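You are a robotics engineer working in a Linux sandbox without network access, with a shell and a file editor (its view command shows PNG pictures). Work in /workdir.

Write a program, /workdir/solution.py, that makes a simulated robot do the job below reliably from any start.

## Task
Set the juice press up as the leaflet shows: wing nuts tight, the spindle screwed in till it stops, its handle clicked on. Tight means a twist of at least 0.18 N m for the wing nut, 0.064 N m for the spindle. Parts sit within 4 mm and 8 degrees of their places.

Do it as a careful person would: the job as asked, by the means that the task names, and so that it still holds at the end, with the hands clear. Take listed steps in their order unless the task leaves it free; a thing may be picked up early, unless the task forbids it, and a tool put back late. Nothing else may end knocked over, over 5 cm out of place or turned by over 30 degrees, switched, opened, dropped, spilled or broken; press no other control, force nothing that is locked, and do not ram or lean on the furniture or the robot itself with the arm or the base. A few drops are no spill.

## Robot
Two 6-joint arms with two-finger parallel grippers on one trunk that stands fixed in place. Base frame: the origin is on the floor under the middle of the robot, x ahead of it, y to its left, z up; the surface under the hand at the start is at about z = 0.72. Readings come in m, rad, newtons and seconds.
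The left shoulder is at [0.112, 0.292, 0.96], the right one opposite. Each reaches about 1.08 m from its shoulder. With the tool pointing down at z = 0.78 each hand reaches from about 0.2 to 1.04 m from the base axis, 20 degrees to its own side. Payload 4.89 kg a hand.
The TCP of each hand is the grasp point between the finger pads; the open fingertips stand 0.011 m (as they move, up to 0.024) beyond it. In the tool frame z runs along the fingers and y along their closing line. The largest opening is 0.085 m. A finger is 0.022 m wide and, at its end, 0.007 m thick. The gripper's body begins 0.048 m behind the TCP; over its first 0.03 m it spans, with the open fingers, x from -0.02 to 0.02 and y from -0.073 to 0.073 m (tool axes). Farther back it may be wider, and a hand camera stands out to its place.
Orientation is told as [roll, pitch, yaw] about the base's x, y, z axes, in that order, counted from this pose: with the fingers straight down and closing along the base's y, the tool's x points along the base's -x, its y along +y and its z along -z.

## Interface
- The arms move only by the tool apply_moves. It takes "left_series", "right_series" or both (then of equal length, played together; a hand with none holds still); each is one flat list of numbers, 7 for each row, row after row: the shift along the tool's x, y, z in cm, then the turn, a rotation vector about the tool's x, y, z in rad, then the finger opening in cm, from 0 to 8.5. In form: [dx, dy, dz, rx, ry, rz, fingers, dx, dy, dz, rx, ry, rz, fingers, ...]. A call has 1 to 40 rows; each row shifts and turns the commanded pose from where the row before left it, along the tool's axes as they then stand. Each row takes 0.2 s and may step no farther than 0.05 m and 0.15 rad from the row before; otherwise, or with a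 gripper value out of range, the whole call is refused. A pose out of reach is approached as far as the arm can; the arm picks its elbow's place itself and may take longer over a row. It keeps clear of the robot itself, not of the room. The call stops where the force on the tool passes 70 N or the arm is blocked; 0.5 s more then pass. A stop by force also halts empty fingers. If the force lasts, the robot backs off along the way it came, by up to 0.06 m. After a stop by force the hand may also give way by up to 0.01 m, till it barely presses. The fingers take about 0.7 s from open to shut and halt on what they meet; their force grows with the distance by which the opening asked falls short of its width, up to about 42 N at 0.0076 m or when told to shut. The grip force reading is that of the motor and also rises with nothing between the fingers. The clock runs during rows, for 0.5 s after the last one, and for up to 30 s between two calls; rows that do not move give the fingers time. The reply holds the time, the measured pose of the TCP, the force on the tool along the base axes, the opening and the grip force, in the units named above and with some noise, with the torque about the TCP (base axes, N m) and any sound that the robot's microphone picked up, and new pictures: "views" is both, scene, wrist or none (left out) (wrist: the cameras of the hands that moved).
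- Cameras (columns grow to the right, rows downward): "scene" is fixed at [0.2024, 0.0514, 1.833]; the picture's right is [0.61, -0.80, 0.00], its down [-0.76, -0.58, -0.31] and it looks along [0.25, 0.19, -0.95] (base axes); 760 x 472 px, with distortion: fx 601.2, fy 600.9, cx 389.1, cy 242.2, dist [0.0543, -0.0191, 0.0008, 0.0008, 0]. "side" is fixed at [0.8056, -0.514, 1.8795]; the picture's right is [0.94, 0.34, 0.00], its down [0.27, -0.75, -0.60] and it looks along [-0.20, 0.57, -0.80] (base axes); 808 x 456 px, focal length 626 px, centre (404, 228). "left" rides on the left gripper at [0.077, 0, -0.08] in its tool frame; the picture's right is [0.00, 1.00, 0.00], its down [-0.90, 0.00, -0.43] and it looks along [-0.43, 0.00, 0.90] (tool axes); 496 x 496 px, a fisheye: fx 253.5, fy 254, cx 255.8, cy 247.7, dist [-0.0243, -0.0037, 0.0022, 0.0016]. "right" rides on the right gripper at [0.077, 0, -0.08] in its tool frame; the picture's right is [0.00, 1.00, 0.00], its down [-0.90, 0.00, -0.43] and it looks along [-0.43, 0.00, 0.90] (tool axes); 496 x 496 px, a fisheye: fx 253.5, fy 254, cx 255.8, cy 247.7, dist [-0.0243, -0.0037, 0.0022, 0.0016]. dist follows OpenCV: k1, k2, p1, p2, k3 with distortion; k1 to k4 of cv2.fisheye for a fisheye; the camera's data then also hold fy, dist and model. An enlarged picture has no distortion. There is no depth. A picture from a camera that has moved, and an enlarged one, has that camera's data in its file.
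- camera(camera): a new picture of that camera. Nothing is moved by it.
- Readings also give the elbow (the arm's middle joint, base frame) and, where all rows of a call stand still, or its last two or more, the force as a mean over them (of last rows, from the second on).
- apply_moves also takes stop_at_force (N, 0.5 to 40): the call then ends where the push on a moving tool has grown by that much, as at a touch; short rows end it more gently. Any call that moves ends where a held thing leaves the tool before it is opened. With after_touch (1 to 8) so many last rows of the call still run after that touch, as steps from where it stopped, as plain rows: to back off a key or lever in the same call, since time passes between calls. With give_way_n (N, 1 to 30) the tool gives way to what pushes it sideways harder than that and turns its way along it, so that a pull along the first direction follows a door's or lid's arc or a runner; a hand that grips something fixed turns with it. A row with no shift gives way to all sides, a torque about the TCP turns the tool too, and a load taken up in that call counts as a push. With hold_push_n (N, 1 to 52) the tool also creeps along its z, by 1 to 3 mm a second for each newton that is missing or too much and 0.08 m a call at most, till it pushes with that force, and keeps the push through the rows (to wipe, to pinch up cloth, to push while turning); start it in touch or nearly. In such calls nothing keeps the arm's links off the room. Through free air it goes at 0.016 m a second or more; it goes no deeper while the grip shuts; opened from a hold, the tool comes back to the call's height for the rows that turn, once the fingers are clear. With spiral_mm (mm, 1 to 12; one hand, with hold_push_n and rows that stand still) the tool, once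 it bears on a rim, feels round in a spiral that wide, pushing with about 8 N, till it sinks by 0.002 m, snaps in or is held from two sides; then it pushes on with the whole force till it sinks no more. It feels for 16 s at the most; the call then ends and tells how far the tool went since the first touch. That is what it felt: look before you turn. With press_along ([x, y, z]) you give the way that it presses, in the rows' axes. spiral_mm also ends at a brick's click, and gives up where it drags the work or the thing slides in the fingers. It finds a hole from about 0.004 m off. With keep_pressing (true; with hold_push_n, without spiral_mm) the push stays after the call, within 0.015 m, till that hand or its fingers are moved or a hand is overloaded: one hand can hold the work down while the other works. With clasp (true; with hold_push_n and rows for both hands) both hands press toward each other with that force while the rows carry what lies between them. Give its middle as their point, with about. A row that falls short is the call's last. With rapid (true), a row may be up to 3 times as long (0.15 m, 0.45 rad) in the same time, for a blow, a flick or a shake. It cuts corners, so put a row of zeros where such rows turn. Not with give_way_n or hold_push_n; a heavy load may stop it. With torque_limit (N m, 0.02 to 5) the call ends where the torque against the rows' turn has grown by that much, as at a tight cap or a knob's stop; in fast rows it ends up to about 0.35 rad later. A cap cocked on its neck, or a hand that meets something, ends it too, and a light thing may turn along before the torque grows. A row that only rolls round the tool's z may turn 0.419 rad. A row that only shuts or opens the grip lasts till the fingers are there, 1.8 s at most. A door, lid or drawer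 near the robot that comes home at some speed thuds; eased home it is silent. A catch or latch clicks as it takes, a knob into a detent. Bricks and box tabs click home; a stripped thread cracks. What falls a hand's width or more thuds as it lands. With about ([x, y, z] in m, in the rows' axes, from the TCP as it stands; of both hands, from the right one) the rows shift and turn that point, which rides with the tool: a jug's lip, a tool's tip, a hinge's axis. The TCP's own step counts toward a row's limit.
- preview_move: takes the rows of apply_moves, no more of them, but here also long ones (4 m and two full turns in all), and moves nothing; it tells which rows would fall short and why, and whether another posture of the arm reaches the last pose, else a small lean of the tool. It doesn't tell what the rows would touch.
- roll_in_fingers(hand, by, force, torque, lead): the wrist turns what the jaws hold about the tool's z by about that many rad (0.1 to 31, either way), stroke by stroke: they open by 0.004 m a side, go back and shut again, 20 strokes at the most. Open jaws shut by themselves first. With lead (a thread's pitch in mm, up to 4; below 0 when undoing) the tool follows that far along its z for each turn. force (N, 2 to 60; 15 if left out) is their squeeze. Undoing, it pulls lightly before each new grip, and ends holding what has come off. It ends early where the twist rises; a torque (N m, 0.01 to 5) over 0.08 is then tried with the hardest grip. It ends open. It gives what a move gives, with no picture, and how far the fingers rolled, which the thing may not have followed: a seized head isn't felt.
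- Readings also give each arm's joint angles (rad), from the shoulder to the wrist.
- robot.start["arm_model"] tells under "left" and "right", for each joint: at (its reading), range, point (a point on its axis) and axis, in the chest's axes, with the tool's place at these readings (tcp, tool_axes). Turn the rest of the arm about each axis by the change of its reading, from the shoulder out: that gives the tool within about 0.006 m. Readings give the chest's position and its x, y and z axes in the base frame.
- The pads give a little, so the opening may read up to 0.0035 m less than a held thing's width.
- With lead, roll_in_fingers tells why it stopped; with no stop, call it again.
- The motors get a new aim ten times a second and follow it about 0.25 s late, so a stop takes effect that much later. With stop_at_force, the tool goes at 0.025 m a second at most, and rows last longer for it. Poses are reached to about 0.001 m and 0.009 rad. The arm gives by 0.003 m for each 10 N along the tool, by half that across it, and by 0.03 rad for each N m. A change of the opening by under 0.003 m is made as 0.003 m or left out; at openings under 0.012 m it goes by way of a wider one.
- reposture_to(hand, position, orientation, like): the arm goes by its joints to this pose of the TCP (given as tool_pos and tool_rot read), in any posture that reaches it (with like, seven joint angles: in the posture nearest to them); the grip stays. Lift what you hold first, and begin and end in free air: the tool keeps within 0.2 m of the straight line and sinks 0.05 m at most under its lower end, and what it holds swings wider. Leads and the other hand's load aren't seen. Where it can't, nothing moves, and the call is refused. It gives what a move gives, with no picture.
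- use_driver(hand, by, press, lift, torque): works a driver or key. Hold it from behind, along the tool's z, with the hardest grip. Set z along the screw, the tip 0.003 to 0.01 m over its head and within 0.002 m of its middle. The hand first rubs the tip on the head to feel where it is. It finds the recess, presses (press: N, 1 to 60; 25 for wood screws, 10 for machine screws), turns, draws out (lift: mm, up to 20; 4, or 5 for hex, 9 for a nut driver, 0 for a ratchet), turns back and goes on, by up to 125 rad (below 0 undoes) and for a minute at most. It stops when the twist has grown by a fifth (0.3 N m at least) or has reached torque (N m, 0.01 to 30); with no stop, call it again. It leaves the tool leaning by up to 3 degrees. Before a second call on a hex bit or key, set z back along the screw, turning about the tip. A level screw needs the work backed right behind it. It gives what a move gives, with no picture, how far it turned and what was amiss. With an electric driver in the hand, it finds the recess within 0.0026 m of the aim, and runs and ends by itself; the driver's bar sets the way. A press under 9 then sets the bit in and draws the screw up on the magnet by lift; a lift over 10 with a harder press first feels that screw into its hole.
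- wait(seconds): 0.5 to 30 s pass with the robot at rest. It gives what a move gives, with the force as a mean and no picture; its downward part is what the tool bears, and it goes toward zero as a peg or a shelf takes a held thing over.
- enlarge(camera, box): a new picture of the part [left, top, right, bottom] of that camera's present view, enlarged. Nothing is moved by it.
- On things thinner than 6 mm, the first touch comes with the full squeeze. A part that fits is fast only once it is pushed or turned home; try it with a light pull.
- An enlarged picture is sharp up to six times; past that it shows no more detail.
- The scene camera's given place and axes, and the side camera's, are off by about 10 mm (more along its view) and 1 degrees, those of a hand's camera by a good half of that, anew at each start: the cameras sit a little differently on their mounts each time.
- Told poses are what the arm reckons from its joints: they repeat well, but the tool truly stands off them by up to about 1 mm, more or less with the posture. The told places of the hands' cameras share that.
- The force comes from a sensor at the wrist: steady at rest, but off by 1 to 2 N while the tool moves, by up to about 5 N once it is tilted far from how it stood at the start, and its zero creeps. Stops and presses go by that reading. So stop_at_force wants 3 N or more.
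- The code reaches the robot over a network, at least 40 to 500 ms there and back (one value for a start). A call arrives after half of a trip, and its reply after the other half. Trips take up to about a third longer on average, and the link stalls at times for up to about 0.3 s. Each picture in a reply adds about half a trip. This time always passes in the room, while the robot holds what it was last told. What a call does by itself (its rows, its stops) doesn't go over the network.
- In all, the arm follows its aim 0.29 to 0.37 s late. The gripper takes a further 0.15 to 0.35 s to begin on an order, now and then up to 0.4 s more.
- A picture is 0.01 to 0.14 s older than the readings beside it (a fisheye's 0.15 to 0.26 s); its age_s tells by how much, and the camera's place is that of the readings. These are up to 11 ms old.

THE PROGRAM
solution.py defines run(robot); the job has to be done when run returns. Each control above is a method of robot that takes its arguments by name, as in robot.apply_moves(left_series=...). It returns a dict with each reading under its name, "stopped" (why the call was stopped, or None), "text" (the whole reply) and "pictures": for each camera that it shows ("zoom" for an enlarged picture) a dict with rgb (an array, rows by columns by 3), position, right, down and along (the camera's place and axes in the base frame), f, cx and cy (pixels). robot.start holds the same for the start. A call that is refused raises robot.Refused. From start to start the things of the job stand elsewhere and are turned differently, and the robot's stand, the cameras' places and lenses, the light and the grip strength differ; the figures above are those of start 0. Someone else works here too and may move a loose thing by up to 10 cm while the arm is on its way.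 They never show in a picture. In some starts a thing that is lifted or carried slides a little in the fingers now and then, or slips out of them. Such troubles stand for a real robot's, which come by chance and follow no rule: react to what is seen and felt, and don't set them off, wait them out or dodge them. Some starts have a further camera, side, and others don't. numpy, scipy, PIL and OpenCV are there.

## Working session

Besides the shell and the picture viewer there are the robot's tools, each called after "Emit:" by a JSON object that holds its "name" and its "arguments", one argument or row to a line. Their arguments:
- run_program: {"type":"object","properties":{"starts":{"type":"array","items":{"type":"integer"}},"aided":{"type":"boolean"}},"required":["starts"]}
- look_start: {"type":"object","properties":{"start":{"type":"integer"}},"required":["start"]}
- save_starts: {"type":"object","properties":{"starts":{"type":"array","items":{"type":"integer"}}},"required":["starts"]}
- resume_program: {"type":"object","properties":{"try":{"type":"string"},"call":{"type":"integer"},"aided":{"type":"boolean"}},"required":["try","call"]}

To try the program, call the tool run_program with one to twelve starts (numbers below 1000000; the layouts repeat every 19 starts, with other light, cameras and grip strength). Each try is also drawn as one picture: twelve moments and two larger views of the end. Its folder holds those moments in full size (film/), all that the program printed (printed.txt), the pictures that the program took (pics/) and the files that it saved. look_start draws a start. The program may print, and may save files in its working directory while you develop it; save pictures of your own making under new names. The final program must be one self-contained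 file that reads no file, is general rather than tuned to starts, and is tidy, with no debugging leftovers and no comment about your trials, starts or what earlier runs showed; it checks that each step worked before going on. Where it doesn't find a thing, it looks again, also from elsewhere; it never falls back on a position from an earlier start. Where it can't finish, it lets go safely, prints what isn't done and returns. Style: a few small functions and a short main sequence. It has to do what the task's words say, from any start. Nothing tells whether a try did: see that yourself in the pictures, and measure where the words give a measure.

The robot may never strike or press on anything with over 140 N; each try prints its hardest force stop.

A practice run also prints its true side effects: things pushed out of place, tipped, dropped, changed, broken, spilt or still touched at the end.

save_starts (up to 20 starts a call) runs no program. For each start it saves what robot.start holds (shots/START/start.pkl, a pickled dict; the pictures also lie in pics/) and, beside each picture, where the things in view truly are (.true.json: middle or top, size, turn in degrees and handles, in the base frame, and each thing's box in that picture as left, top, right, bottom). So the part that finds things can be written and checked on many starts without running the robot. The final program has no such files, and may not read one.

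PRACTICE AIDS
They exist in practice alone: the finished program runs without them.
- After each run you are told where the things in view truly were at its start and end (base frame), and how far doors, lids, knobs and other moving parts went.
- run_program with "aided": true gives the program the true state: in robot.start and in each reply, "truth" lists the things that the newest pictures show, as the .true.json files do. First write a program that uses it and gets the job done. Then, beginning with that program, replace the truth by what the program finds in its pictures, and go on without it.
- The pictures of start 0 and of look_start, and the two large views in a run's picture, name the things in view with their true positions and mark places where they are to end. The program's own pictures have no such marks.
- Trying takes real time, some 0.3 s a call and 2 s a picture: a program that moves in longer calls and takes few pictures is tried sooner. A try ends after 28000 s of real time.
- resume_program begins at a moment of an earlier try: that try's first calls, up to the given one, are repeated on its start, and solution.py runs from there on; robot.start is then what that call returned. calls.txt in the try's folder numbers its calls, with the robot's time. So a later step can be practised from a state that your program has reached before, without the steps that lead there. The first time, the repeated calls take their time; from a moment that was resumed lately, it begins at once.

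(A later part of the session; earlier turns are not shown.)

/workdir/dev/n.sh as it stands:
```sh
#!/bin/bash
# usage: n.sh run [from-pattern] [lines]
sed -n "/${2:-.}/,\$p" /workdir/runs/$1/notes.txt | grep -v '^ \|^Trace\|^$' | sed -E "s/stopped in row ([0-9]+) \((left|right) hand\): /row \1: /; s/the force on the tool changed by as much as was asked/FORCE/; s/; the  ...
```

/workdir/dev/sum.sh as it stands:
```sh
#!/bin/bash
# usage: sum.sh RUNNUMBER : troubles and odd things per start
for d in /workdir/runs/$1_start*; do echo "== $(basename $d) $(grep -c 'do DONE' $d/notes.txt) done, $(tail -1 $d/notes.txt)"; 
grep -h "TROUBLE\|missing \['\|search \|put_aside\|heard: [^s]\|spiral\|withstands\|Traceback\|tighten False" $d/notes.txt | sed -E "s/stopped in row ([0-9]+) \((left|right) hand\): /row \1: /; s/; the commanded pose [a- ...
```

Emit:
{"name": "run_program", "arguments": {
  "starts": [24,25,19,20,26,28,31,32,33,34,35,36]
}}

```text
start 24: the program ran to its end; ended at 1566 s after 684 calls; force stops 0; side effects: none; picture: runs/021_start24/film.png
truly, at the start (base frame, m): juice beaker middle [0.366, 0.485, 0.741], turned 83.0 degrees; juice pan middle [0.689, 0.469, 0.732], turned -86.0 degrees; drain disc middle [0.315, 0.133, 0.725], turned -165.0 degrees; press basket middle [0.408, 0.282, 0.757], turned -172.0 degrees; pressing plate middle [0.664, 0.592, 0.736], turned 169.0 degrees; cross beam middle [0.754, 0.188, 0.738], turned 86.0 degrees; washer middle [0.495, 0.082, 0.738], turned -90.0 degrees; washer middle [0.495, 0.017, 0.738], turned -90.0 degrees; wing nut middle [0.432, -0.048, 0.728], turned 177.0 degrees; wing nut middle [0.679, 0.141, 0.728], turned -149.0 degrees; spindle middle [0.585, -0.043, 0.784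], turned -90.0 degrees; press handle middle [0.595, 0.048, 0.737], turned -120.0 degrees; parts board middle [0.618, 0.022, 0.74], turned -90.0 degrees; cone sieve middle [0.57, -0.164, 0.76], turned 89.0 degrees
truly, at the end (base frame, m): juice beaker middle [0.533, 0.262, 0.753], turned 41.0 degrees; juice pan middle [0.612, 0.261, 0.794], turned -90.0 degrees; drain disc middle [0.626, 0.261, 0.791], turned 78.0 degrees; press basket middle [0.627, 0.261, 0.828], turned -169.0 degrees; pressing plate middle [0.626, 0.263, 0.865], turned -130.0 degrees; cross beam middle [0.624, 0.263, 0.928], turned 90.0 degrees; washer middle [0.625, 0.184, 0.932], turned -106.0 degrees; washer middle [0.624, 0.34, 0.932], turned -167.0 degrees; wing nut middle [0.625, 0.184, 0.944], turned 40.0 degrees; wing nut middle [0.625, 0.34, 0.944], turned 60.0 degrees; spindle middle [0.624, 0.263, 0.939], turned -162.0 degrees; press handle middle [0.624, 0.263, 0.993], turned 90.0 degrees
washer, attempt 1: the fingers missed the washer
wing nut, attempt 1: the wing nut cannot be picked up
The juice press is set up.

start 25: the program ran to its end; ended at 1312 s after 520 calls; force stops 0; side effects: press nut0 is still touched; picture: runs/021_start25/film.png
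truly, at the start (base frame, m): juice beaker middle [0.486, 0.348, 0.741], turned -63.0 degrees; juice pan middle [0.819, 0.389, 0.732], turned -94.0 degrees; drain disc middle [0.73, 0.022, 0.733], turned -90.0 degrees; press basket middle [0.611, 0.496, 0.757], turned -53.0 degrees; pressing plate middle [0.97, 0.516, 0.736], turned -102.0 degrees; cross beam middle [0.719, 0.012, 0.752], turned -144.0 degrees; washer middle [0.645, 0.032, 0.738], turned -90.0 degrees; washer middle [0.645, -0.033, 0.739], turned -91.0 degrees; wing nut middle [0.929, -0.053, 0.728], turned -5.0 degrees; wing nut middle [0.916, -0.107, 0.736], turned 51.0 degrees; spindle middle [0.735, -0.093, 0.784], turned -90.0 degrees; press handle middle [0.535, 0.15, 0.729], turned 152.0 degrees
truly, at the end (base frame, m): juice beaker middle [0.683, 0.212, 0.753], turned -136.0 degrees; juice pan middle [0.762, 0.212, 0.794], turned -90.0 degrees; drain disc middle [0.776, 0.212, 0.791], turned -91.0 degrees; press basket middle [0.776, 0.212, 0.828], turned 4.0 degrees; pressing plate middle [0.774, 0.212, 0.865], turned -176.0 degrees; cross beam middle [0.776, 0.213, 0.928], turned 90.0 degrees; washer middle [0.774, 0.29, 0.932], turned 0.0 degrees; washer middle [0.775, 0.134, 0.932], turned 179.0 degrees; wing nut middle [0.394, -0.485, 1.178], turned 1.0 degrees; wing nut middle [0.775, 0.29, 0.944], turned 167.0 degrees; spindle middle [0.734, -0.093, 0.784], turned -90.0 degrees; press handle middle [0.535, 0.15, 0.729], turned 152.0 degrees
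pan, attempt 1: the pan slid in the fingers
wing nut, attempt 1: the wing nut cannot be reached
wing nut, attempt 2: the wing nut cannot be reached
wing nut, attempt 3: the wing nut cannot be reached
wing nut, attempt 4: the wing nut cannot be reached
wing nut, attempt 5: the wing nut cannot be reached
wing nut, attempt 6: the wing nut cannot be reached
wing nut, attempt 7: the wing nut cannot be reached
wing nut, attempt 8: the wing nut cannot be reached
wing nut, attempt 9: the fingers missed the wing nut
Stopped: the wing nut could not be fitted. Not fitted: wing nut, spindle, handle

start 19: the program ran to its end; ended at 1245 s after 523 calls; force stops 0; side effects: none; picture: runs/021_start19/film.png
truly, at the start (base frame, m): juice beaker middle [0.422, 0.456, 0.741], turned -54.0 degrees; juice pan middle [0.624, 0.44, 0.732], turned 19.0 degrees; drain disc middle [0.379, 0.183, 0.725], turned -52.0 degrees; press basket middle [0.324, 0.316, 0.757], turned 106.0 degrees; pressing plate middle [0.552, 0.585, 0.736], turned -8.0 degrees; cross beam middle [0.69, 0.022, 0.751], turned -90.0 degrees; washer middle [0.445, 0.082, 0.738], turned -90.0 degrees; washer middle [0.445, 0.017, 0.738], turned -90.0 degrees; wing nut middle [0.68, 0.162, 0.728], turned 125.0 degrees; wing nut middle [0.563, -0.079, 0.736], turned 1.0 degrees; spindle middle [0.535, -0.043, 0.784], turned -90.0 degrees; press handle middle [0.678, 0.264, 0.729], turned 69.0 degrees; cone sieve middle [0.52, -0.164, 0.76], turned 89.0 degrees; parts board middle [0.568, 0.022, 0.74], turned -90.0 degrees; mill seal middle [0.61, -0.14, 0.76], turned -13.0 degrees; auger middle [0.44, -0.214, 0.76], turned -96.0 degrees
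truly, at the end (base frame, m): juice beaker middle [0.483, 0.262, 0.753], turned -130.0 degrees; juice pan middle [0.561, 0.262, 0.794], turned -89.0 degrees; drain disc middle [0.575, 0.262, 0.791], turned 23.0 degrees; press basket middle [0.574, 0.261, 0.828], turned 150.0 degrees; pressing plate middle [0.573, 0.261, 0.865], turned -66.0 degrees; cross beam middle [0.575, 0.262, 0.928], turned 90.0 degrees; washer middle [0.574, 0.184, 0.932], turned 179.0 degrees; washer middle [0.574, 0.34, 0.932], turned 16.0 degrees; wing nut middle [0.575, 0.34, 0.944], turned 74.0 degrees; wing nut middle [0.575, 0.184, 0.944], turned 47.0 degrees; spindle middle [0.575, 0.262, 0.939], turned 45.0 degrees; press handle middle [0.575, 0.262, 0.993], turned 91.0 degrees
wing nut, attempt 1: the wing nut is no longer there
The juice press is set up.

start 20: the program ran to its end; ended at 1809 s after 725 calls; force stops 0; side effects: none; picture: runs/021_start20/film.png
truly, at the start (base frame, m): juice beaker middle [0.436, 0.496, 0.741], turned 162.0 degrees; juice pan middle [0.7, 0.5, 0.732], turned -95.0 degrees; drain disc middle [0.601, 0.16, 0.733], turned -26.0 degrees; press basket middle [0.395, 0.344, 0.757], turned -108.0 degrees; pressing plate middle [0.562, 0.518, 0.736], turned -16.0 degrees; cross beam middle [0.709, 0.007, 0.746], turned -8.0 degrees; washer middle [0.495, 0.132, 0.738], turned -90.0 degrees; washer middle [0.495, 0.067, 0.738], turned -90.0 degrees; wing nut middle [0.358, -0.02, 0.728], turned 179.0 degrees; wing nut middle [0.362, 0.182, 0.728], turned 51.0 degrees; spindle middle [0.585, 0.007, 0.784], turned -90.0 degrees; press handle middle [0.739, 0.228, 0.729], turned -112.0 degrees; cone sieve middle [0.57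, -0.114, 0.76], turned 89.0 degrees; auger middle [0.49, -0.164, 0.76], turned -96.0 degrees; mill seal middle [0.66, -0.09, 0.76], turned -13.0 degrees; brass collar middle [0.645, -0.145, 0.76], turned -124.0 degrees
truly, at the end (base frame, m): juice beaker middle [0.534, 0.313, 0.753], turned 84.0 degrees; juice pan middle [0.611, 0.312, 0.794], turned -91.0 degrees; drain disc middle [0.625, 0.312, 0.791], turned -103.0 degrees; press basket middle [0.626, 0.311, 0.828], turned 146.0 degrees; pressing plate middle [0.625, 0.311, 0.865], turned 59.0 degrees; cross beam middle [0.624, 0.311, 0.928], turned -90.0 degrees; washer middle [0.562, 0.185, 0.721], turned -75.0 degrees; washer middle [0.626, 0.39, 0.932], turned -149.0 degrees; wing nut middle [0.358, -0.02, 0.728], turned 179.0 degrees; wing nut middle [0.362, 0.182, 0.728], turned 51.0 degrees; spindle middle [0.585, 0.007, 0.784], turned -90.0 degrees; press handle middle [0.739, 0.228, 0.729], turned -112.0 degrees
basket, attempt 1: the basket slid in the fingers
washer, attempt 1: the arm did not arrive: stopped in row 14 (left hand): the held thing left the tool; the commanded pose is now the measured one
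washer, attempt 2: the washer is not in the hand
washer, attempt 3: the washer was not found
washer, attempt 4: the washer was not found
washer, attempt 5: the washer was not found
washer, attempt 6: the washer was not found
washer, attempt 7: the washer was not found
washer, attempt 8: the washer was not found
washer, attempt 9: the washer was not found
Stopped: the washer could not be fitted. Not fitted: washer, wing nut, wing nut, spindle, handle

start 26: the program ran to its end; ended at 1078 s after 493 calls; force stops 0; side effects: none; picture: runs/021_start26/film.png
truly, at the start (base frame, m): juice beaker middle [0.438, 0.496, 0.741], turned 45.0 degrees; juice pan middle [0.738, 0.434, 0.732], turned -80.0 degrees; drain disc middle [0.428, 0.103, 0.725], turned 45.0 degrees; press basket middle [0.52, 0.383, 0.757], turned 106.0 degrees; pressing plate middle [0.601, 0.496, 0.736], turned -180.0 degrees; cross beam middle [0.734, 0.087, 0.74], turned 40.0 degrees; washer middle [0.545, 0.032, 0.738], turned -90.0 degrees; washer middle [0.545, -0.033, 0.738], turned -90.0 degrees; wing nut middle [0.763, -0.027, 0.736], turned 144.0 degrees; wing nut middle [0.752, -0.089, 0.736], turned -125.0 degrees; spindle middle [0.635, -0.093, 0.784], turned -90.0 degrees; press handle middle [0.446, 0.236, 0.729], turned -144.0 degrees; cone sieve middle [0.62, -0.214, 0.76], turned 89.0 degrees; auger middle [0.54, -0.264, 0.76], turned -96.0 degrees; mill seal middle [0.71, -0.19, 0.76], turned -13.0 degrees; parts board middle [0.668, -0.028, 0.74], turned -90.0 degrees
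truly, at the end (base frame, m): juice beaker middle [0.584, 0.212, 0.753], turned -43.0 degrees; juice pan middle [0.662, 0.213, 0.794], turned -90.0 degrees; drain disc middle [0.676, 0.212, 0.791], turned 120.0 degrees; press basket middle [0.677, 0.212, 0.828], turned 106.0 degrees; pressing plate middle [0.677, 0.212, 0.865], turned -120.0 degrees; cross beam middle [0.674, 0.212, 0.928], turned 90.0 degrees; washer middle [0.676, 0.134, 0.932], turned -178.0 degrees; washer middle [0.675, 0.289, 0.932], turned -167.0 degrees; wing nut middle [0.675, 0.29, 0.944], turned 65.0 degrees; wing nut middle [0.675, 0.134, 0.944], turned -72.0 degrees; spindle middle [0.674, 0.212, 0.939], turned -16.0 degrees; press handle middle [0.674, 0.212, 0.993], turned 90.0 degrees
The juice press is set up.

start 28: the program ran to its end; ended at 1105 s after 499 calls; force stops 0; side effects: none; picture: runs/021_start28/film.png
truly, at the start (base frame, m): juice beaker middle [0.358, 0.287, 0.741], turned 56.0 degrees; juice pan middle [0.666, 0.5, 0.732], turned 55.0 degrees; drain disc middle [0.556, 0.076, 0.733], turned -172.0 degrees; press basket middle [0.474, 0.44, 0.757], turned -55.0 degrees; pressing plate middle [0.486, 0.561, 0.736], turned 91.0 degrees; cross beam middle [0.645, 0.117, 0.748], turned -35.0 degrees; washer middle [0.495, 0.082, 0.738], turned -90.0 degrees; washer middle [0.495, 0.017, 0.738], turned -90.0 degrees; wing nut middle [0.642, -0.004, 0.736], turned 109.0 degrees; wing nut middle [0.452, 0.249, 0.728], turned -52.0 degrees; spindle middle [0.585, -0.043, 0.784], turned -90.0 degrees; press handle middle [0.368, 0.061, 0.729], turned 130.0 degrees; parts board middle [0.618, 0.022, 0.74], turned -90.0 degrees; cone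 sieve middle [0.57, -0.164, 0.76], turned 89.0 degrees; auger middle [0.49, -0.214, 0.76], turned -96.0 degrees
truly, at the end (base frame, m): juice beaker middle [0.534, 0.262, 0.753], turned -29.0 degrees; juice pan middle [0.61, 0.262, 0.794], turned -90.0 degrees; drain disc middle [0.625, 0.262, 0.791], turned -159.0 degrees; press basket middle [0.625, 0.262, 0.828], turned -55.0 degrees; pressing plate middle [0.624, 0.262, 0.865], turned 148.0 degrees; cross beam middle [0.625, 0.262, 0.928], turned -90.0 degrees; washer middle [0.625, 0.184, 0.932], turned 179.0 degrees; washer middle [0.624, 0.34, 0.932], turned 16.0 degrees; wing nut middle [0.625, 0.184, 0.944], turned -135.0 degrees; wing nut middle [0.625, 0.34, 0.944], turned -118.0 degrees; spindle middle [0.625, 0.262, 0.939], turned 59.0 degrees; press handle middle [0.625, 0.262, 0.993], turned 90.0 degrees
pan, attempt 1: the pan slid in the fingers
The juice press is set up.

start 31: the program ran to its end; ended at 1075 s after 500 calls; force stops 0; side effects: none; picture: runs/021_start31/film.png
truly, at the start (base frame, m): juice beaker middle [0.516, 0.586, 0.741], turned -102.0 degrees; juice pan middle [0.75, 0.493, 0.732], turned -91.0 degrees; drain disc middle [0.608, 0.482, 0.725], turned 46.0 degrees; press basket middle [0.452, 0.472, 0.757], turned -114.0 degrees; pressing plate middle [0.69, 0.613, 0.736], turned -88.0 degrees; cross beam middle [0.782, 0.176, 0.745], turned 105.0 degrees; washer middle [0.545, 0.132, 0.738], turned -90.0 degrees; washer middle [0.545, 0.067, 0.738], turned -90.0 degrees; wing nut middle [0.539, 0.0, 0.736], turned 24.0 degrees; wing nut middle [0.422, 0.165, 0.728], turned -123.0 degrees; spindle middle [0.635, 0.007, 0.784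], turned -90.0 degrees; press handle middle [0.69, 0.138, 0.737], turned -124.0 degrees; cone sieve middle [0.62, -0.114, 0.76], turned 89.0 degrees; parts board middle [0.668, 0.072, 0.74], turned -90.0 degrees; mill seal middle [0.71, -0.09, 0.76], turned -13.0 degrees; auger middle [0.54, -0.164, 0.76], turned -96.0 degrees
truly, at the end (base frame, m): juice beaker middle [0.584, 0.312, 0.753], turned -133.0 degrees; juice pan middle [0.66, 0.312, 0.794], turned -91.0 degrees; drain disc middle [0.674, 0.313, 0.791], turned -28.0 degrees; press basket middle [0.675, 0.313, 0.828], turned -113.0 degrees; pressing plate middle [0.674, 0.312, 0.865], turned -135.0 degrees; cross beam middle [0.675, 0.311, 0.928], turned -90.0 degrees; washer middle [0.674, 0.234, 0.932], turned -166.0 degrees; washer middle [0.675, 0.391, 0.932], turned -165.0 degrees; wing nut middle [0.675, 0.234, 0.944], turned 63.0 degrees; wing nut middle [0.675, 0.39, 0.944], turned -164.0 degrees; spindle middle [0.675, 0.311, 0.939], turned 29.0 degrees; press handle middle [0.675, 0.311, 0.993], turned -90.0 degrees
spindle, attempt 1: the spindle did not go down into its place
spindle, attempt 2: there is no free way for the arm
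spindle, attempt 3: there is no free way for the arm
The juice press is set up.

start 32: the program ran to its end; ended at 1648 s after 642 calls; force stops 0; side effects: none; picture: runs/021_start32/film.png
truly, at the start (base frame, m): juice beaker middle [0.566, 0.541, 0.741], turned 6.0 degrees; juice pan middle [0.707, 0.555, 0.732], turned -99.0 degrees; drain disc middle [0.527, 0.227, 0.73], turned -81.0 degrees; press basket middle [0.512, 0.341, 0.757], turned 29.0 degrees; pressing plate middle [0.651, 0.687, 0.736], turned 21.0 degrees; cross beam middle [0.809, 0.099, 0.751], turned 84.0 degrees; washer middle [0.555, 0.167, 0.738], turned -87.0 degrees; washer middle [0.559, 0.102, 0.738], turned -87.0 degrees; wing nut middle [0.831, 0.334, 0.728], turned -144.0 degrees; wing nut middle [0.648, 0.212, 0.736], turned 125.0 degrees; spindle middle [0.651, 0.046, 0.784], turned -87.0 degrees; press handle middle [0.566, 0.031, 0.737], turned 10.0 degrees; auger middle [0.59, -0.114, 0.76], turned -96.0 degrees; cone sieve middle [0.67, -0.064, 0.76], turned 89.0 degrees; parts board middle [0.681, 0.113, 0.74], turned -87.0 degrees; mill seal middle [0.76, -0.04, 0.76], turned -13.0 degrees
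truly, at the end (base frame, m): juice beaker middle [0.634, 0.361, 0.753], turned -50.0 degrees; juice pan middle [0.712, 0.362, 0.794], turned -90.0 degrees; drain disc middle [0.726, 0.362, 0.791], turned 144.0 degrees; press basket middle [0.726, 0.363, 0.828], turned 122.0 degrees; pressing plate middle [0.725, 0.363, 0.865], turned -26.0 degrees; cross beam middle [0.725, 0.363, 0.928], turned 90.0 degrees; washer middle [0.725, 0.44, 0.932], turned -178.0 degrees; washer middle [0.726, 0.283, 0.932], turned -159.0 degrees; wing nut middle [0.725, 0.44, 0.944], turned -178.0 degrees; wing nut middle [0.725, 0.284, 0.944], turned -60.0 degrees; spindle middle [0.725, 0.363, 0.939], turned 168.0 degrees; press handle middle [0.725, 0.363, 0.993], turned 90.0 degrees
wing nut, attempt 1: the wing nut is no longer there
The juice press is set up.

start 33: the program ran to its end; ended at 1198 s after 529 calls; force stops 0; side effects: none; picture: runs/021_start33/film.png
truly, at the start (base frame, m): juice beaker middle [0.443, 0.576, 0.741], turned 157.0 degrees; juice pan middle [0.71, 0.478, 0.732], turned 27.0 degrees; drain disc middle [0.459, 0.177, 0.725], turned -170.0 degrees; press basket middle [0.424, 0.404, 0.757], turned 144.0 degrees; pressing plate middle [0.743, 0.637, 0.736], turned -126.0 degrees; cross beam middle [0.775, 0.113, 0.751], turned -77.0 degrees; washer middle [0.545, 0.132, 0.738], turned -90.0 degrees; washer middle [0.545, 0.067, 0.738], turned -90.0 degrees; wing nut middle [0.586, 0.182, 0.728], turned -67.0 degrees; wing nut middle [0.464, 0.097, 0.728], turned 170.0 degrees; spindle middle [0.635, 0.007, 0.784], turned -90.0 degrees; press handle middle [0.694, 0.141, 0.737], turned 87.0 degrees
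truly, at the end (base frame, m): juice beaker middle [0.583, 0.312, 0.753], turned 47.0 degrees; juice pan middle [0.662, 0.313, 0.794], turned -90.0 degrees; drain disc middle [0.676, 0.313, 0.791], turned -51.0 degrees; press basket middle [0.677, 0.313, 0.828], turned 145.0 degrees; pressing plate middle [0.676, 0.313, 0.865], turned -174.0 degrees; cross beam middle [0.675, 0.311, 0.928], turned 90.0 degrees; washer middle [0.674, 0.233, 0.932], turned -105.0 degrees; washer middle [0.675, 0.39, 0.932], turned -165.0 degrees; wing nut middle [0.675, 0.234, 0.944], turned 61.0 degrees; wing nut middle [0.675, 0.39, 0.944], turned 76.0 degrees; spindle middle [0.675, 0.311, 0.939], turned 42.0 degrees; press handle middle [0.675, 0.311, 0.993], turned 90.0 degrees
wing nut, attempt 1: the fingers met something beside the wing nut
The juice press is set up.

start 34: the program ran to its end; ended at 1349 s after 633 calls; force stops 0; side effects: none; picture: runs/021_start34/film.png
truly, at the start (base frame, m): juice beaker middle [0.596, 0.522, 0.741], turned -78.0 degrees; juice pan middle [0.862, 0.514, 0.732], turned 0.0 degrees; drain disc middle [0.719, 0.06, 0.733], turned 170.0 degrees; press basket middle [0.587, 0.205, 0.757], turned 57.0 degrees; pressing plate middle [0.42, 0.405, 0.736], turned -159.0 degrees; cross beam middle [0.89, 0.022, 0.751], turned -90.0 degrees; washer middle [0.645, 0.082, 0.738], turned -90.0 degrees; washer middle [0.645, 0.017, 0.738], turned -90.0 degrees; wing nut middle [0.886, 0.199, 0.728], turned 138.0 degrees; wing nut middle [0.846, 0.051, 0.736], turned -71.0 degrees; spindle middle [0.735, -0.043, 0.784], turned -90.0 degrees; press handle middle [0.523, -0.035, 0.729], turned 138.0 degrees; auger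 middle [0.64, -0.214, 0.76], turned -96.0 degrees; cone sieve middle [0.72, -0.164, 0.76], turned 89.0 degrees; mill seal middle [0.81, -0.14, 0.76], turned -13.0 degrees; peel spout middle [0.72, -0.265, 0.76], turned 88.0 degrees
truly, at the end (base frame, m): juice beaker middle [0.685, 0.262, 0.753], turned -156.0 degrees; juice pan middle [0.76, 0.262, 0.794], turned -89.0 degrees; drain disc middle [0.775, 0.263, 0.791], turned -159.0 degrees; press basket middle [0.776, 0.263, 0.828], turned 129.0 degrees; pressing plate middle [0.775, 0.263, 0.865], turned 139.0 degrees; cross beam middle [0.775, 0.262, 0.928], turned 90.0 degrees; washer middle [0.774, 0.184, 0.932], turned -105.0 degrees; washer middle [0.775, 0.34, 0.932], turned 0.0 degrees; wing nut middle [0.775, 0.184, 0.944], turned 60.0 degrees; wing nut middle [0.775, 0.34, 0.944], turned 62.0 degrees; spindle middle [0.775, 0.262, 0.939], turned -140.0 degrees; press handle middle [0.775, 0.262, 0.993], turned 90.0 degrees
wing nut, attempt 1: the wing nut is no longer there
wing nut, attempt 2: the fingers met something beside the wing nut
wing nut, attempt 3: the fingers met something beside the wing nut
wing nut, attempt 4: the fingers met something beside the wing nut
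The juice press is set up.

start 35: the program ran to its end; ended at 1456 s after 654 calls; force stops 0; side effects: none; picture: runs/021_start35/film.png
truly, at the start (base frame, m): juice beaker middle [0.574, 0.413, 0.741], turned -45.0 degrees; juice pan middle [0.708, 0.391, 0.732], turned -84.0 degrees; drain disc middle [0.545, -0.094, 0.733], turned 165.0 degrees; press basket middle [0.424, 0.315, 0.757], turned 134.0 degrees; pressing plate middle [0.651, 0.525, 0.736], turned -124.0 degrees; cross beam middle [0.711, -0.016, 0.741], turned 168.0 degrees; washer middle [0.545, 0.032, 0.738], turned -90.0 degrees; washer middle [0.545, -0.033, 0.738], turned -90.0 degrees; wing nut middle [0.395, -0.117, 0.728], turned 114.0 degrees; wing nut middle [0.526, 0.303, 0.728], turned 176.0 degrees; spindle middle [0.635, -0.093, 0.784], turned -90.0 degrees; press handle middle [0.793, 0.165, 0.729], turned 73.0 degrees
truly, at the end (base frame, m): juice beaker middle [0.584, 0.212, 0.753], turned -119.0 degrees; juice pan middle [0.661, 0.212, 0.794], turned -91.0 degrees; drain disc middle [0.675, 0.212, 0.791], turned 89.0 degrees; press basket middle [0.676, 0.212, 0.828], turned 131.0 degrees; pressing plate middle [0.676, 0.212, 0.865], turned -49.0 degrees; cross beam middle [0.676, 0.213, 0.928], turned 90.0 degrees; washer middle [0.675, 0.134, 0.932], turned 168.0 degrees; washer middle [0.675, 0.29, 0.932], turned 1.0 degrees; wing nut middle [0.675, 0.134, 0.944], turned 49.0 degrees; wing nut middle [0.675, 0.29, 0.944], turned 61.0 degrees; spindle middle [0.676, 0.213, 0.939], turned -135.0 degrees; press handle middle [0.676, 0.213, 0.993], turned 90.0 degrees
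pan, attempt 1: the arm did not arrive: stopped in row 5 (left hand): the held thing left the tool; the commanded pose is now the measured one
pan, attempt 2: the pan is not in the hand
The juice press is set up.

start 36: the program ran to its end; ended at 1238 s after 526 calls; force stops 0; side effects: none; picture: runs/021_start36/film.png
truly, at the start (base frame, m): juice beaker middle [0.448, 0.486, 0.741], turned 103.0 degrees; juice pan middle [0.657, 0.398, 0.732], turned -87.0 degrees; drain disc middle [0.657, 0.067, 0.733], turned 49.0 degrees; press basket middle [0.383, 0.329, 0.757], turned 54.0 degrees; pressing plate middle [0.703, 0.529, 0.736], turned -170.0 degrees; cross beam middle [0.693, 0.046, 0.745], turned -119.0 degrees; washer middle [0.481, 0.031, 0.738], turned -90.0 degrees; washer middle [0.481, -0.034, 0.738], turned -90.0 degrees; wing nut middle [0.851, -0.1, 0.728], turned -35.0 degrees; wing nut middle [0.52, 0.027, 0.736], turned 60.0 degrees; spindle middle [0.571, -0.094, 0.784], turned -90.0 degrees; press handle middle [0.467, 0.125, 0.729], turned -86.0 degrees; parts board middle [0.604, -0.029, 0.74], turned -90.0 degrees; cone sieve middle [0.57, -0.214, 0.76], turned 89.0 degrees; mill seal middle [0.66, -0.19, 0.76], turned -13.0 degrees; brass collar middle [0.645, -0.245, 0.76], turned -124.0 degrees
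truly, at the end (base frame, m): juice beaker middle [0.534, 0.211, 0.753], turned -4.0 degrees; juice pan middle [0.612, 0.212, 0.794], turned -90.0 degrees; drain disc middle [0.626, 0.212, 0.791], turned 50.0 degrees; press basket middle [0.625, 0.211, 0.828], turned 54.0 degrees; pressing plate middle [0.624, 0.211, 0.865], turned -124.0 degrees; cross beam middle [0.625, 0.212, 0.928], turned -90.0 degrees; washer middle [0.624, 0.134, 0.932], turned -105.0 degrees; washer middle [0.624, 0.29, 0.932], turned 14.0 degrees; wing nut middle [0.625, 0.29, 0.944], turned 62.0 degrees; wing nut middle [0.625, 0.134, 0.944], turned 46.0 degrees; spindle middle [0.625, 0.212, 0.939], turned 58.0 degrees; press handle middle [0.625, 0.212, 0.993], turned 90.0 degrees
The juice press is set up.
```

```bash
cd /workdir; cp solution.py dev/best_021.py; dev/sum.sh 021 10
```

```text
== 021_start19 12 done, [523 1245s] end cpu 142.287
[192 451s] close_on TROUBLE the wing nut is no longer there
[206 479s] search wing nut <127.1,-104.6,8.3 l90.7 y110>
[225 552s] put_aside True wing nut <-240.8,-40.3,9.5 l89.9 y90> cpu 67s
== 021_start20 7 done, [725 1808s] end cpu 173.669
[98 278s] fit_on TROUBLE the basket slid in the fingers
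[196 525s] ! {} row 14: the held thing left the tool[heard: thud]
[196 525s] carry TROUBLE the arm did not arrive: row 14: the held thing left the tool
[292 748s] search TROUBLE the washer was not found
[354 892s] search TROUBLE the washer was not found
[436 1105s] search TROUBLE the washer was not found
[506 1270s] search TROUBLE the washer was not found
[572 1427s] search TROUBLE the washer was not found
[658 1644s] search TROUBLE the washer was not found
[724 1804s] search TROUBLE the washer was not found
== 021_start24 12 done, [684 1566s] end cpu 484.184
[26 55s] survey missing [spindle] cpu 31s
[38 93s] search beaker <-258.4,224.2,1.2 l0.0 y-2>
[167 354s] close_on TROUBLE the fingers missed the washer
[234 518s] put_aside True wing nut <-219.0,-39.7,9.2 l90.1 y-90> cpu 80s
[259 589s] put_aside True wing nut <-219.6,-40.5,9.4 l89.9 y-90> cpu 78s
[282 656s] put_aside True wing nut <-219.9,-40.2,9.2 l90.2 y-90> cpu 79s
[305 731s] put_aside True wing nut <-240.1,-39.9,9.2 l90.0 y90> cpu 74s
[328 803s] put_aside True wing nut <-229.5,-29.9,8.8 l89.8 y-0> cpu 70s
[328 803s] fit_on TROUBLE the wing nut cannot be picked up
[348 861s] ! {hold_push_n: 8,spiral_mm: 4} None []
== 021_start25 9 done, [520 1312s] end cpu 606.005
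[22 33s] survey missing [washer] cpu 29s
[58 138s] fit_on TROUBLE the pan slid in the fingers
[92 207s] search drain disc <-45.3,-189.5,7.6 l0.0 y1>
[92 207s] put_aside False drain disc <-45.3,-189.5,7.6 l0.0 y1>
[111 244s] put_aside True cross beam <-289.3,-199.5,0.4 l0.2 y-30>
[231 486s] search washer <-130.4,-244.7,17.5 l0.3 y0>
[281 608s] put_aside True wing nut <-259.9,-314.7,9.5 l89.7 y-60> cpu 81s
[396 842s] put_aside False wing nut <153.9,-254.2,8.9 l89.3 y-5>
[396 842s] fit_on TROUBLE the wing nut cannot be reached
[402 853s] put_aside False wing nut <154.2,-254.2,8.5 l89.8 y-5>
== 021_start26 12 done, [493 1078s] end cpu 146.412
[142 319s] ! {hold_push_n: 8,spiral_mm: 4} row 3: it sank and bears again,or is held from two sides[]
[312 694s] put_aside True wing nut <-260.7,-305.2,8.8 l90.3 y-120> cpu 76s
== 021_start28 12 done, [499 1105s] end cpu 80.727
[58 142s] fit_on TROUBLE the pan slid in the fingers
== 021_start31 12 done, [500 1075s] end cpu 70.894
[160 364s] ! {hold_push_n: 8,spiral_mm: 4} row 3: it sank and bears again,or is held from two sides[]
[279 618s] tighten False 0.34 0.22 2.87
[427 918s] ! {hold_push_n: 8,spiral_mm: 4} row 3: it sank and bears again,or is held from two sides[]
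[428 919s] lower TROUBLE the spindle did not go down into its place
[430 921s] carry TROUBLE there is no free way for the arm
[432 923s] carry TROUBLE there is no free way for the arm
== 021_start32 12 done, [642 1648s] end cpu 343.884
[160 416s] ! {hold_push_n: 8,spiral_mm: 4} row 3: it sank and bears again,or is held from two sides[]
[209 561s] put_aside True wing nut <-220.3,-20.1,9.2 l90.0 y-90> cpu 89s
[351 933s] put_aside True wing nut <-240.4,-39.8,8.4 l89.8 y90> cpu 87s
[361 952s] close_on TROUBLE the wing nut is no longer there
[375 980s] search wing nut <-271.1,25.9,8.7 l89.8 y82>
[394 1056s] put_aside True wing nut <-270.5,30.8,9.2 l89.8 y-0> cpu 82s
[496 1317s] tighten False 0.38 0.02 0.23
[524 1371s] tighten False 0.35 0.04 0.24
[546 1409s] tighten False 0.36 0.2 0.81
== 021_start33 12 done, [529 1198s] end cpu 254.945
[26 45s] survey missing [parts board] cpu 37s
[310 703s] close_on TROUBLE the fingers met something beside the wing nut
[335 786s] put_aside True wing nut <-215.4,-208.7,9.4 l89.9 y150> cpu 87s
[519 1171s] ! {hold_push_n: 8,spiral_mm: 4} row 3: it sank and bears again,or is held from two sides[]
== 021_start34 12 done, [633 1349s] end cpu 213.369
[30 61s] survey missing [parts board] cpu 36s
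[200 429s] close_on TROUBLE the wing nut is no longer there
[214 452s] search wing nut <-8.2,-211.7,17.3 l91.1 y-82>
[219 468s] close_on TROUBLE the fingers met something beside the wing nut
[230 490s] close_on TROUBLE the fingers met something beside the wing nut
[241 514s] close_on TROUBLE the fingers met something beside the wing nut
[286 641s] put_aside True wing nut <-275.7,-128.9,9.1 l90.1 y150> cpu 90s
[560 1185s] search spindle <-39.9,-305.4,8.4 l0.0 y2> cpu 14s
== 021_start35 12 done, [654 1456s] end cpu 217.165
[34 81s] survey missing [drain disc,spindle,wing nut] cpu 31s
[76 186s] carry TROUBLE the arm did not arrive: row 5: the held thing left the tool
[124 281s] search drain disc <-130.2,-306.0,8.4 l0.0 y-1>
[266 602s] put_aside True wing nut <-230.2,89.7,9.2 l89.9 y180> cpu 84s
[389 869s] search wing nut <-289.5,-333.2,8.5 l91.7 y114> cpu 9s
[544 1193s] search spindle <-40.2,-304.7,8.1 l0.0 y1> cpu 16s
[625 1387s] put_aside True handle <-250.1,0.0,1.4 l0.1 y60> cpu 16s
== 021_start36 12 done, [526 1238s] end cpu 154.169
[66 168s] put_aside False drain disc <31.5,-144.4,8.4 l0.0 y0>
[85 220s] put_aside True cross beam <-310.0,-99.8,0.7 l0.2 y150> cpu 11s
[230 562s] put_aside True wing nut <-280.4,-315.2,8.7 l90.2 y-60> cpu 74s
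```

```bash
cd /workdir && W=150 dev/n.sh 021_start25 'DONE washer' 400 | tail -n +11 | cut -c1-150 | sed -n 1,75p
```

```text
[247 517s]   confirm washer <-0.6,-78.1,212.3 l0.0 y-90> 0.787
[247 517s] do DONE washer
[251 522s]   find wing nut <132.9,-312.7,16.2 l90.5 y51> 0.64
[251 522s]   approach None <132.9,-312.7,16.2 l90.5 y51> 0.64 lean 26
[262 571s]    calibrate right [0.776,0.211,0.72] 0.539 [-3.752,-1.501,8.278]
[266 577s]    find wing nut <132.1,-312.5,16.1 l90.2 y52> 0.798
[268 580s]    approach Grip(w37.6 c0.0 tilt99) <132.0,-312.5,16.1 l90.5 y52> 0.732 lean 9
[273 590s]    close_on gap 38.2 F [0.1,0.9,0.4] off [0.1,-0.4,-0.4]
[275 592s]    hold <131.4,-312.5,36.1 l90.2 y52> moved [-0.5,0.6,-0.1] [0.6,0.3,0.1] 0.738 gap 38.2 F [0.0,1.2,-0.3]
[277 598s]     hold <-259.7,-314.7,29.6 l90.3 y-60> moved [-0.6,-0.9,-0.2] [0.6,-0.4,0.2] 0.682 gap 38.2 F [0.3,1.1,0.6]
[277 598s]    carry <-260.9,-314.8,9.5 l90.0 y-60> 0.682 lean 9
[279 603s]    lower <-259.9,-314.7,9.5 l89.7 y-60> gap 38.2 F [0.5,1.0,1.7]
[281 608s]    release gap 46.4 F [0.3,0.6,-0.5]
[281 608s]   put_aside True wing nut <-259.9,-314.7,9.5 l89.7 y-60> cpu 81s
[286 620s]   find wing nut <-260.9,-315.8,8.9 l91.3 y-61> 0.63
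[288 624s]   approach Grip(w37.6 c0.8 tilt63) <-261.2,-315.4,8.8 l90.3 y-60> 0.688 lean 28
[293 633s]   close_on gap 38.2 F [-2.1,-0.3,2.1] off [0.7,1.0,0.1]
[295 636s]   hold <-261.6,-316.0,29.1 l89.9 y-61> moved [-0.3,0.2,0.1] [0.4,0.4,0.1] 0.613 gap 38.2 F [-2.2,-0.7,1.2]
[297 644s]    hold <-0.5,78.2,243.9 l0.6 y-165> moved [-0.4,0.2,-0.6] [-0.2,0.3,-0.3] 0.71 gap 38.2 F [-1.5,-1.5,0.7]
[297 644s]   carry <-0.8,78.3,221.8 l0.0 y-165> 0.317 lean 63
[299 648s]   lower <-0.5,78.2,221.6 l0.1 y-165> gap 38.2 F [-0.8,-2.0,2.9]
[301 654s]   release gap 46.4 F [-1.6,-1.6,0.4]
[302 654s]   confirm wing nut <-0.4,77.9,221.9 l0.3 y-164> 0.637
[305 664s]   regrip <-0.1,78.7,259.8 l179.7 y-164> -0.27 gap 4.0 F [-1.9,2.6,1.1] tw 0.0 0.01
[306 669s]     ! {hold_push_n: 4,torque_limit: 0.18} None [] F [-8.1,1.6,4.7] M [0.08,-0.03,0.01]
[308 671s]   follow <0.0,78.1,221.7 l0.0 y15> 0.606
[311 678s]   regrip <0.4,79.0,259.6 l179.8 y-164> -0.27 gap 4.0 F [-1.6,2.7,0.2] tw -0.01 -0.03
[312 681s]     ! {hold_push_n: 4,torque_limit: 0.18} None [] F [-9.6,1.8,5.2] M [0.04,-0.04,0.02]
[314 683s]   follow <0.0,78.1,221.4 l0.0 y-165> 0.633
[317 689s]   regrip <-0.0,78.9,259.9 l179.9 y-165> -0.26 gap 4.0 F [-1.3,1.8,0.1] tw -0.02 -0.02
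[318 692s]     ! {hold_push_n: 4,torque_limit: 0.18} None [] F [-4.6,0.4,4.3] M [0.06,-0.03,0.02]
[320 694s]   follow <0.0,78.1,220.7 l0.0 y15> 0.63
[323 701s]   regrip <-0.2,78.8,259.0 l179.8 y-165> -0.26 gap 4.0 F [-0.9,1.8,0.4] tw -0.02 -0.02
[324 704s]     ! {hold_push_n: 4,torque_limit: 0.18} None [] F [-5.4,3.2,3.0] M [0.03,-0.06,0.01]
[326 706s]   follow <0.0,78.1,220.1 l0.0 y-165> 0.621
[329 712s]   regrip <0.1,78.8,258.3 l179.7 y-164> -0.27 gap 4.0 F [-1.1,2.6,0.6] tw -0.02 -0.01
[330 716s]     ! {hold_push_n: 4,torque_limit: 0.18} None [] F [-5.8,2.6,2.8] M [0.03,-0.06,0.02]
[332 718s]   follow <0.0,78.1,219.3 l0.0 y15> 0.639
[335 724s]   regrip <-0.0,78.9,258.0 l179.9 y-165> -0.26 gap 4.0 F [-1.5,2.7,0.4] tw -0.02 -0.02
[336 727s]     ! {hold_push_n: 4,torque_limit: 0.18} None [] F [-6.2,2.2,4.6] M [-0.01,-0.1,0.02]
[338 730s]   follow <0.0,78.1,218.9 l0.0 y-165> 0.64
[341 736s]   regrip <-0.3,78.8,257.0 l179.8 y-165> -0.26 gap 4.0 F [-1.7,2.8,0.4] tw -0.01 -0.03
[342 739s]     ! {hold_push_n: 4,torque_limit: 0.18} None [] F [-5.1,2.0,4.6] M [-0.02,0.0,0.01]
[344 741s]   follow <0.0,78.1,218.3 l0.0 y15> 0.622
[347 748s]   regrip <-0.2,78.8,256.6 l179.8 y-164> -0.27 gap 4.0 F [-1.1,3.2,0.5] tw -0.03 -0.03
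[348 753s]     ! {hold_push_n: 4,torque_limit: 0.18} None [] F [-5.6,2.3,2.9] M [0.06,-0.03,0.01]
[350 755s]   follow <0.0,78.1,217.5 l0.0 y-165> 0.636
[353 761s]   regrip <-0.2,78.8,255.8 l179.8 y-165> -0.27 gap 4.0 F [-0.9,3.0,-0.1] tw -0.03 -0.02
[354 767s]     ! {hold_push_n: 4,torque_limit: 0.18} None [] F [-2.6,2.8,4.2] M [0.06,-0.17,0.02]
[356 769s]   follow <0.0,78.1,217.0 l0.0 y15> 0.682
[359 775s]   regrip <0.2,78.9,255.8 l179.9 y-165> -0.26 gap 4.0 F [-1.6,2.7,0.5] tw -0.02 -0.02
[360 780s]     ! {hold_push_n: 4,torque_limit: 0.18} None [] F [-8.5,1.5,5.1] M [0.05,0.05,0.01]
[362 782s]   follow <0.0,78.1,216.7 l0.0 y-165> 0.63
[365 788s]   regrip <-0.3,78.7,254.8 l179.8 y-165> -0.26 gap 4.0 F [-1.1,2.8,0.3] tw -0.02 -0.05
[366 794s]     ! {hold_push_n: 4,torque_limit: 0.18} None [] F [-5.7,2.6,4.7] M [0.04,0.0,0.02]
[368 796s]   follow <0.0,78.1,215.8 l0.0 y16> 0.628
[371 802s]   regrip <-0.1,78.9,254.2 l179.6 y-165> -0.27 gap 4.0 F [-2.5,3.0,0.5] tw -0.02 -0.05
[372 807s]     ! {hold_push_n: 4,torque_limit: 0.18} None [] F [-4.2,2.2,2.1] M [0.0,0.03,0.05]
[374 809s]   follow <0.0,78.1,214.9 l0.0 y-164> 0.633
[377 816s]   regrip <-0.1,78.8,253.8 l179.7 y-164> -0.27 gap 4.0 F [-0.9,1.0,0.2] tw -0.03 -0.02
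[378 817s]     ! {hold_push_n: 4,torque_limit: 0.18} row 3: the torque grew by the amount asked[] F [-0.5,0.3,0.7] M [0.04,-0.11,-0.2]
[388 830s]   tighten True 0.33 0.32 0.24
[390 832s]   follow <0.0,78.1,214.6 l0.0 y167> 0.686
[392 836s]   confirm wing nut <-0.2,78.1,214.5 l0.6 y167> 0.763
[392 836s] do DONE wing nut cpu 86s
[396 842s]   find wing nut <153.9,-254.2,8.9 l89.3 y-5> 0.574
[396 842s]   approach None <153.9,-254.2,8.9 l89.3 y-5> 0.574 lean 26
[396 842s]   put_aside False wing nut <153.9,-254.2,8.9 l89.3 y-5>
[396 842s]   fit_on TROUBLE the wing nut cannot be reached
[402 853s]   find wing nut <154.2,-254.2,8.5 l89.8 y-5> 0.757
[402 853s]   approach None <154.2,-254.2,8.5 l89.8 y-5> 0.757 lean 13
[402 853s]   put_aside False wing nut <154.2,-254.2,8.5 l89.8 y-5>
[402 853s]   fit_on TROUBLE the wing nut cannot be reached
[408 864s]   find wing nut <154.0,-254.4,9.0 l90.1 y-5> 0.748
[408 864s]   approach None <154.0,-254.4,9.0 l90.1 y-5> 0.748 lean 13
```

```bash
cd /workdir && W=150 dev/n.sh 021_start25 '^.4[89][0-9] ' 60 | cut -c1-150 | tail -22; echo; W=170 dev/n.sh 021_start20 '^.18[0-9] ' 22; ls runs/021_start20 runs/021_start20/film
```

```text
[490 1169s]  take_stock <-8.0,-240.8,-0.7 l0.0 y-0>
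[495 1188s]   find wing nut <153.8,-254.2,8.8 l89.8 y-5> 0.757
[495 1188s]   approach None <153.8,-254.2,8.8 l89.8 y-5> 0.757 lean 13
[500 1230s]    find wing nut <153.5,-254.5,8.8 l89.9 y-5> 0.615
[500 1230s]    approach None <153.5,-254.5,8.8 l89.9 y-5> 0.615 lean 26
[500 1230s]   put_aside False wing nut <153.5,-254.5,8.8 l89.9 y-5> cpu 72s
[500 1230s]   fit_on TROUBLE the wing nut cannot be reached
[507 1249s]   find wing nut <154.2,-254.2,8.8 l89.7 y-5> 0.748
[507 1249s]   approach None <154.2,-254.2,8.8 l89.7 y-5> 0.748 lean 13
[512 1291s]    find wing nut <153.8,-254.9,8.3 l89.0 y-5> 0.625
[514 1296s]    approach Grip(w21 c4.8 tilt90) <154.2,-254.7,7.9 l88.8 y-6> 0.78 lean 15
[519 1306s]     close_on TROUBLE the fingers missed the wing nut
[519 1306s]  do TROUBLE the wing nut could not be fitted
[520 1312s] end cpu 606.005

[181 490s]   release gap 32.7 F [-0.5,0.9,1.0]
[182 490s]   confirm washer <0.6,78.2,212.8 l0.1 y-60> 0.669
[182 490s] do DONE washer
[186 499s]   find washer <-130.0,-180.1,17.1 l0.4 y0> 0.755
[188 504s]   approach Grip(w24 c0.0 tilt0) <-130.2,-180.0,17.7 l0.5 y-0> 0.818 lean 0
[193 517s]   close_on gap 24.1 F [0.3,0.8,1.8] off [-0.7,-0.4,-0.2]
[195 520s]   hold <-129.9,-179.7,37.1 l0.7 y-0> moved [-0.0,0.5,0.0] [-0.1,0.1,0.0] 0.665 gap 24.1 F [-0.5,1.0,1.1]
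[196 525s]      ! {} row 14: the held thing left the tool[heard: thud] F [-0.1,0.5,0.9] M [-0.08,-0.05,-0.01]
[196 525s]    carry TROUBLE the arm did not arrive: row 14: the held thing left the tool
[292 748s]     search TROUBLE the washer was not found
[354 892s]     search TROUBLE the washer was not found
[376 958s]  take_stock <-7.5,-240.6,-0.1 l0.0 y0> cpu 16s
[436 1105s]     search TROUBLE the washer was not found
[506 1270s]     search TROUBLE the washer was not found
[572 1427s]     search TROUBLE the washer was not found
[594 1492s]  take_stock <-7.6,-240.6,0.0 l0.0 y0> cpu 14s
[658 1644s]     search TROUBLE the washer was not found
[724 1804s]     search TROUBLE the washer was not found
[724 1804s]  do TROUBLE the washer could not be fitted
[725 1808s] end cpu 173.669
runs/021_start20:
calls.txt
film
film.png
log.pkl
notes.txt
pics
printed.txt
rec.pkl
solution.py

runs/021_start20/film:
00_0s.png
01_40s.png
02_131s.png
03_191s.png
04_283s.png
05_401s.png
06_627s.png
07_865s.png
08_1077s.png
09_1260s.png
10_1567s.png
11_1809s.png
```

```bash
cd /workdir && cat dev/view.py dev/why.py
```

```text
import numpy as np, cv2
def load(*names, g=None):
    import glob
    g = {} if g is None else g
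    for f in sorted(glob.glob('/workdir/src/*.py')):
        if not names or any(f.split('/')[-1].startswith(n) for n in names):
            exec(compile(open(f).read(), f, 'exec'), g)
    return g
def mont(ims,out='pics/m.png',cols=3,size=None):
    ims=[cv2.resize(i,(size,int(size*i.shape[0]/i.shape[1])),interpolation=cv2.INTER_AREA) if size else i for i in ims]
    h=max(i.shape[0] for i in ims); w=max(i.shape[1] for i in ims); rows=-(-len(ims)//cols)
    W=np.zeros((rows*h,cols*w,3),np.uint8)
    for k,i in enumerate(ims): W[k//cols*h:k//cols*h+i.shape[0],k%cols*w:k%cols*w+i.shape[1]]=i
    cv2.imwrite(out,W[...,::-1])
def overlay(view,things,others=(),scale=1,crop=None,text=''):
    im=cv2.resize(view.rgb,None,fx=scale,fy=scale,interpolation=cv2.INTER_CUBIC); alluv=[]
    for m,T in things:
        k,sil=m.seen_edges(T,view.eye,[o for o in others if o[0] is not m])
        P=m.edges[k,:3]@T[:3,:3].T+T[:3,3]
        uv=(view.project(P)+.5)*scale-.5; alluv.append(uv)
        for (u,v),s in zip(uv,sil):
            if abs(u)<5000 and abs(v)<5000: cv2.circle(im,(int(round(u*16)),int(round(v*16))),16,(0,255,255) if s else (255,0,255),-1,cv2.LINE_AA,4)
    if crop and len(np.vstack(alluv)):
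        uv=np.vstack(alluv); c=(uv.min(0)+uv.max(0))/2; w=max((uv.max(0)-uv.min(0)).max()*.6,20)
        s=crop/2/w; im=cv2.warpAffine(im,np.array([[s,0,crop/2-s*c[0]],[0,s,crop/2-s*c[1]]]),(crop,crop),flags=cv2.INTER_LINEAR)
    if text: cv2.putText(im,text,(3,14),0,.45,(255,255,0),1,cv2.LINE_AA)
    return im
def why(cell,part):
    c=collections.Counter(); lift={m.name:round(1000*min(gaps(part.model,raised(part.T,h*MM),[(m,T)]).min() for h in (8,18,30)),1) for m,T in cell.things(part)}
    for grip in GRIPS[part.model]:
        A=part.T@grip.T
        if lean(A@DOWN)>50: continue
        if awkwardness(A,cell.hand,0)>1e9: c['reach']+=1; continue
        if gaps(jaws(round(grip.opening)), grip.T, [(part.model, np.eye(4))]).min() < MM: c['self']+=1; continue
        r=set()
        for d,gap in((0,grip.width),(4*MM,grip.opening),(.02,grip.opening),(.04,grip.opening),(.06,grip.opening)):
            T=backed(A,d)
            if 1: r|={'arm-'+m.name.split()[-1] for m,at in cell.things(part) if m.distance(at,cell.hand.forearm(T)).min()<ARM_GIRTH}
            for m,at in cell.things(part):
                if gaps(gripper(round(gap)),T,[(m,at)]).min()<.6*MM: r.add(m.name.split()[-1])
        c['+'.join(sorted(r))]+=1
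    return f"{(put(inv(cell.frame.T),part.middle)*1000).round()} {[(k,v) for k,v in lift.items() if v<0]} {c.most_common(6)}"
```

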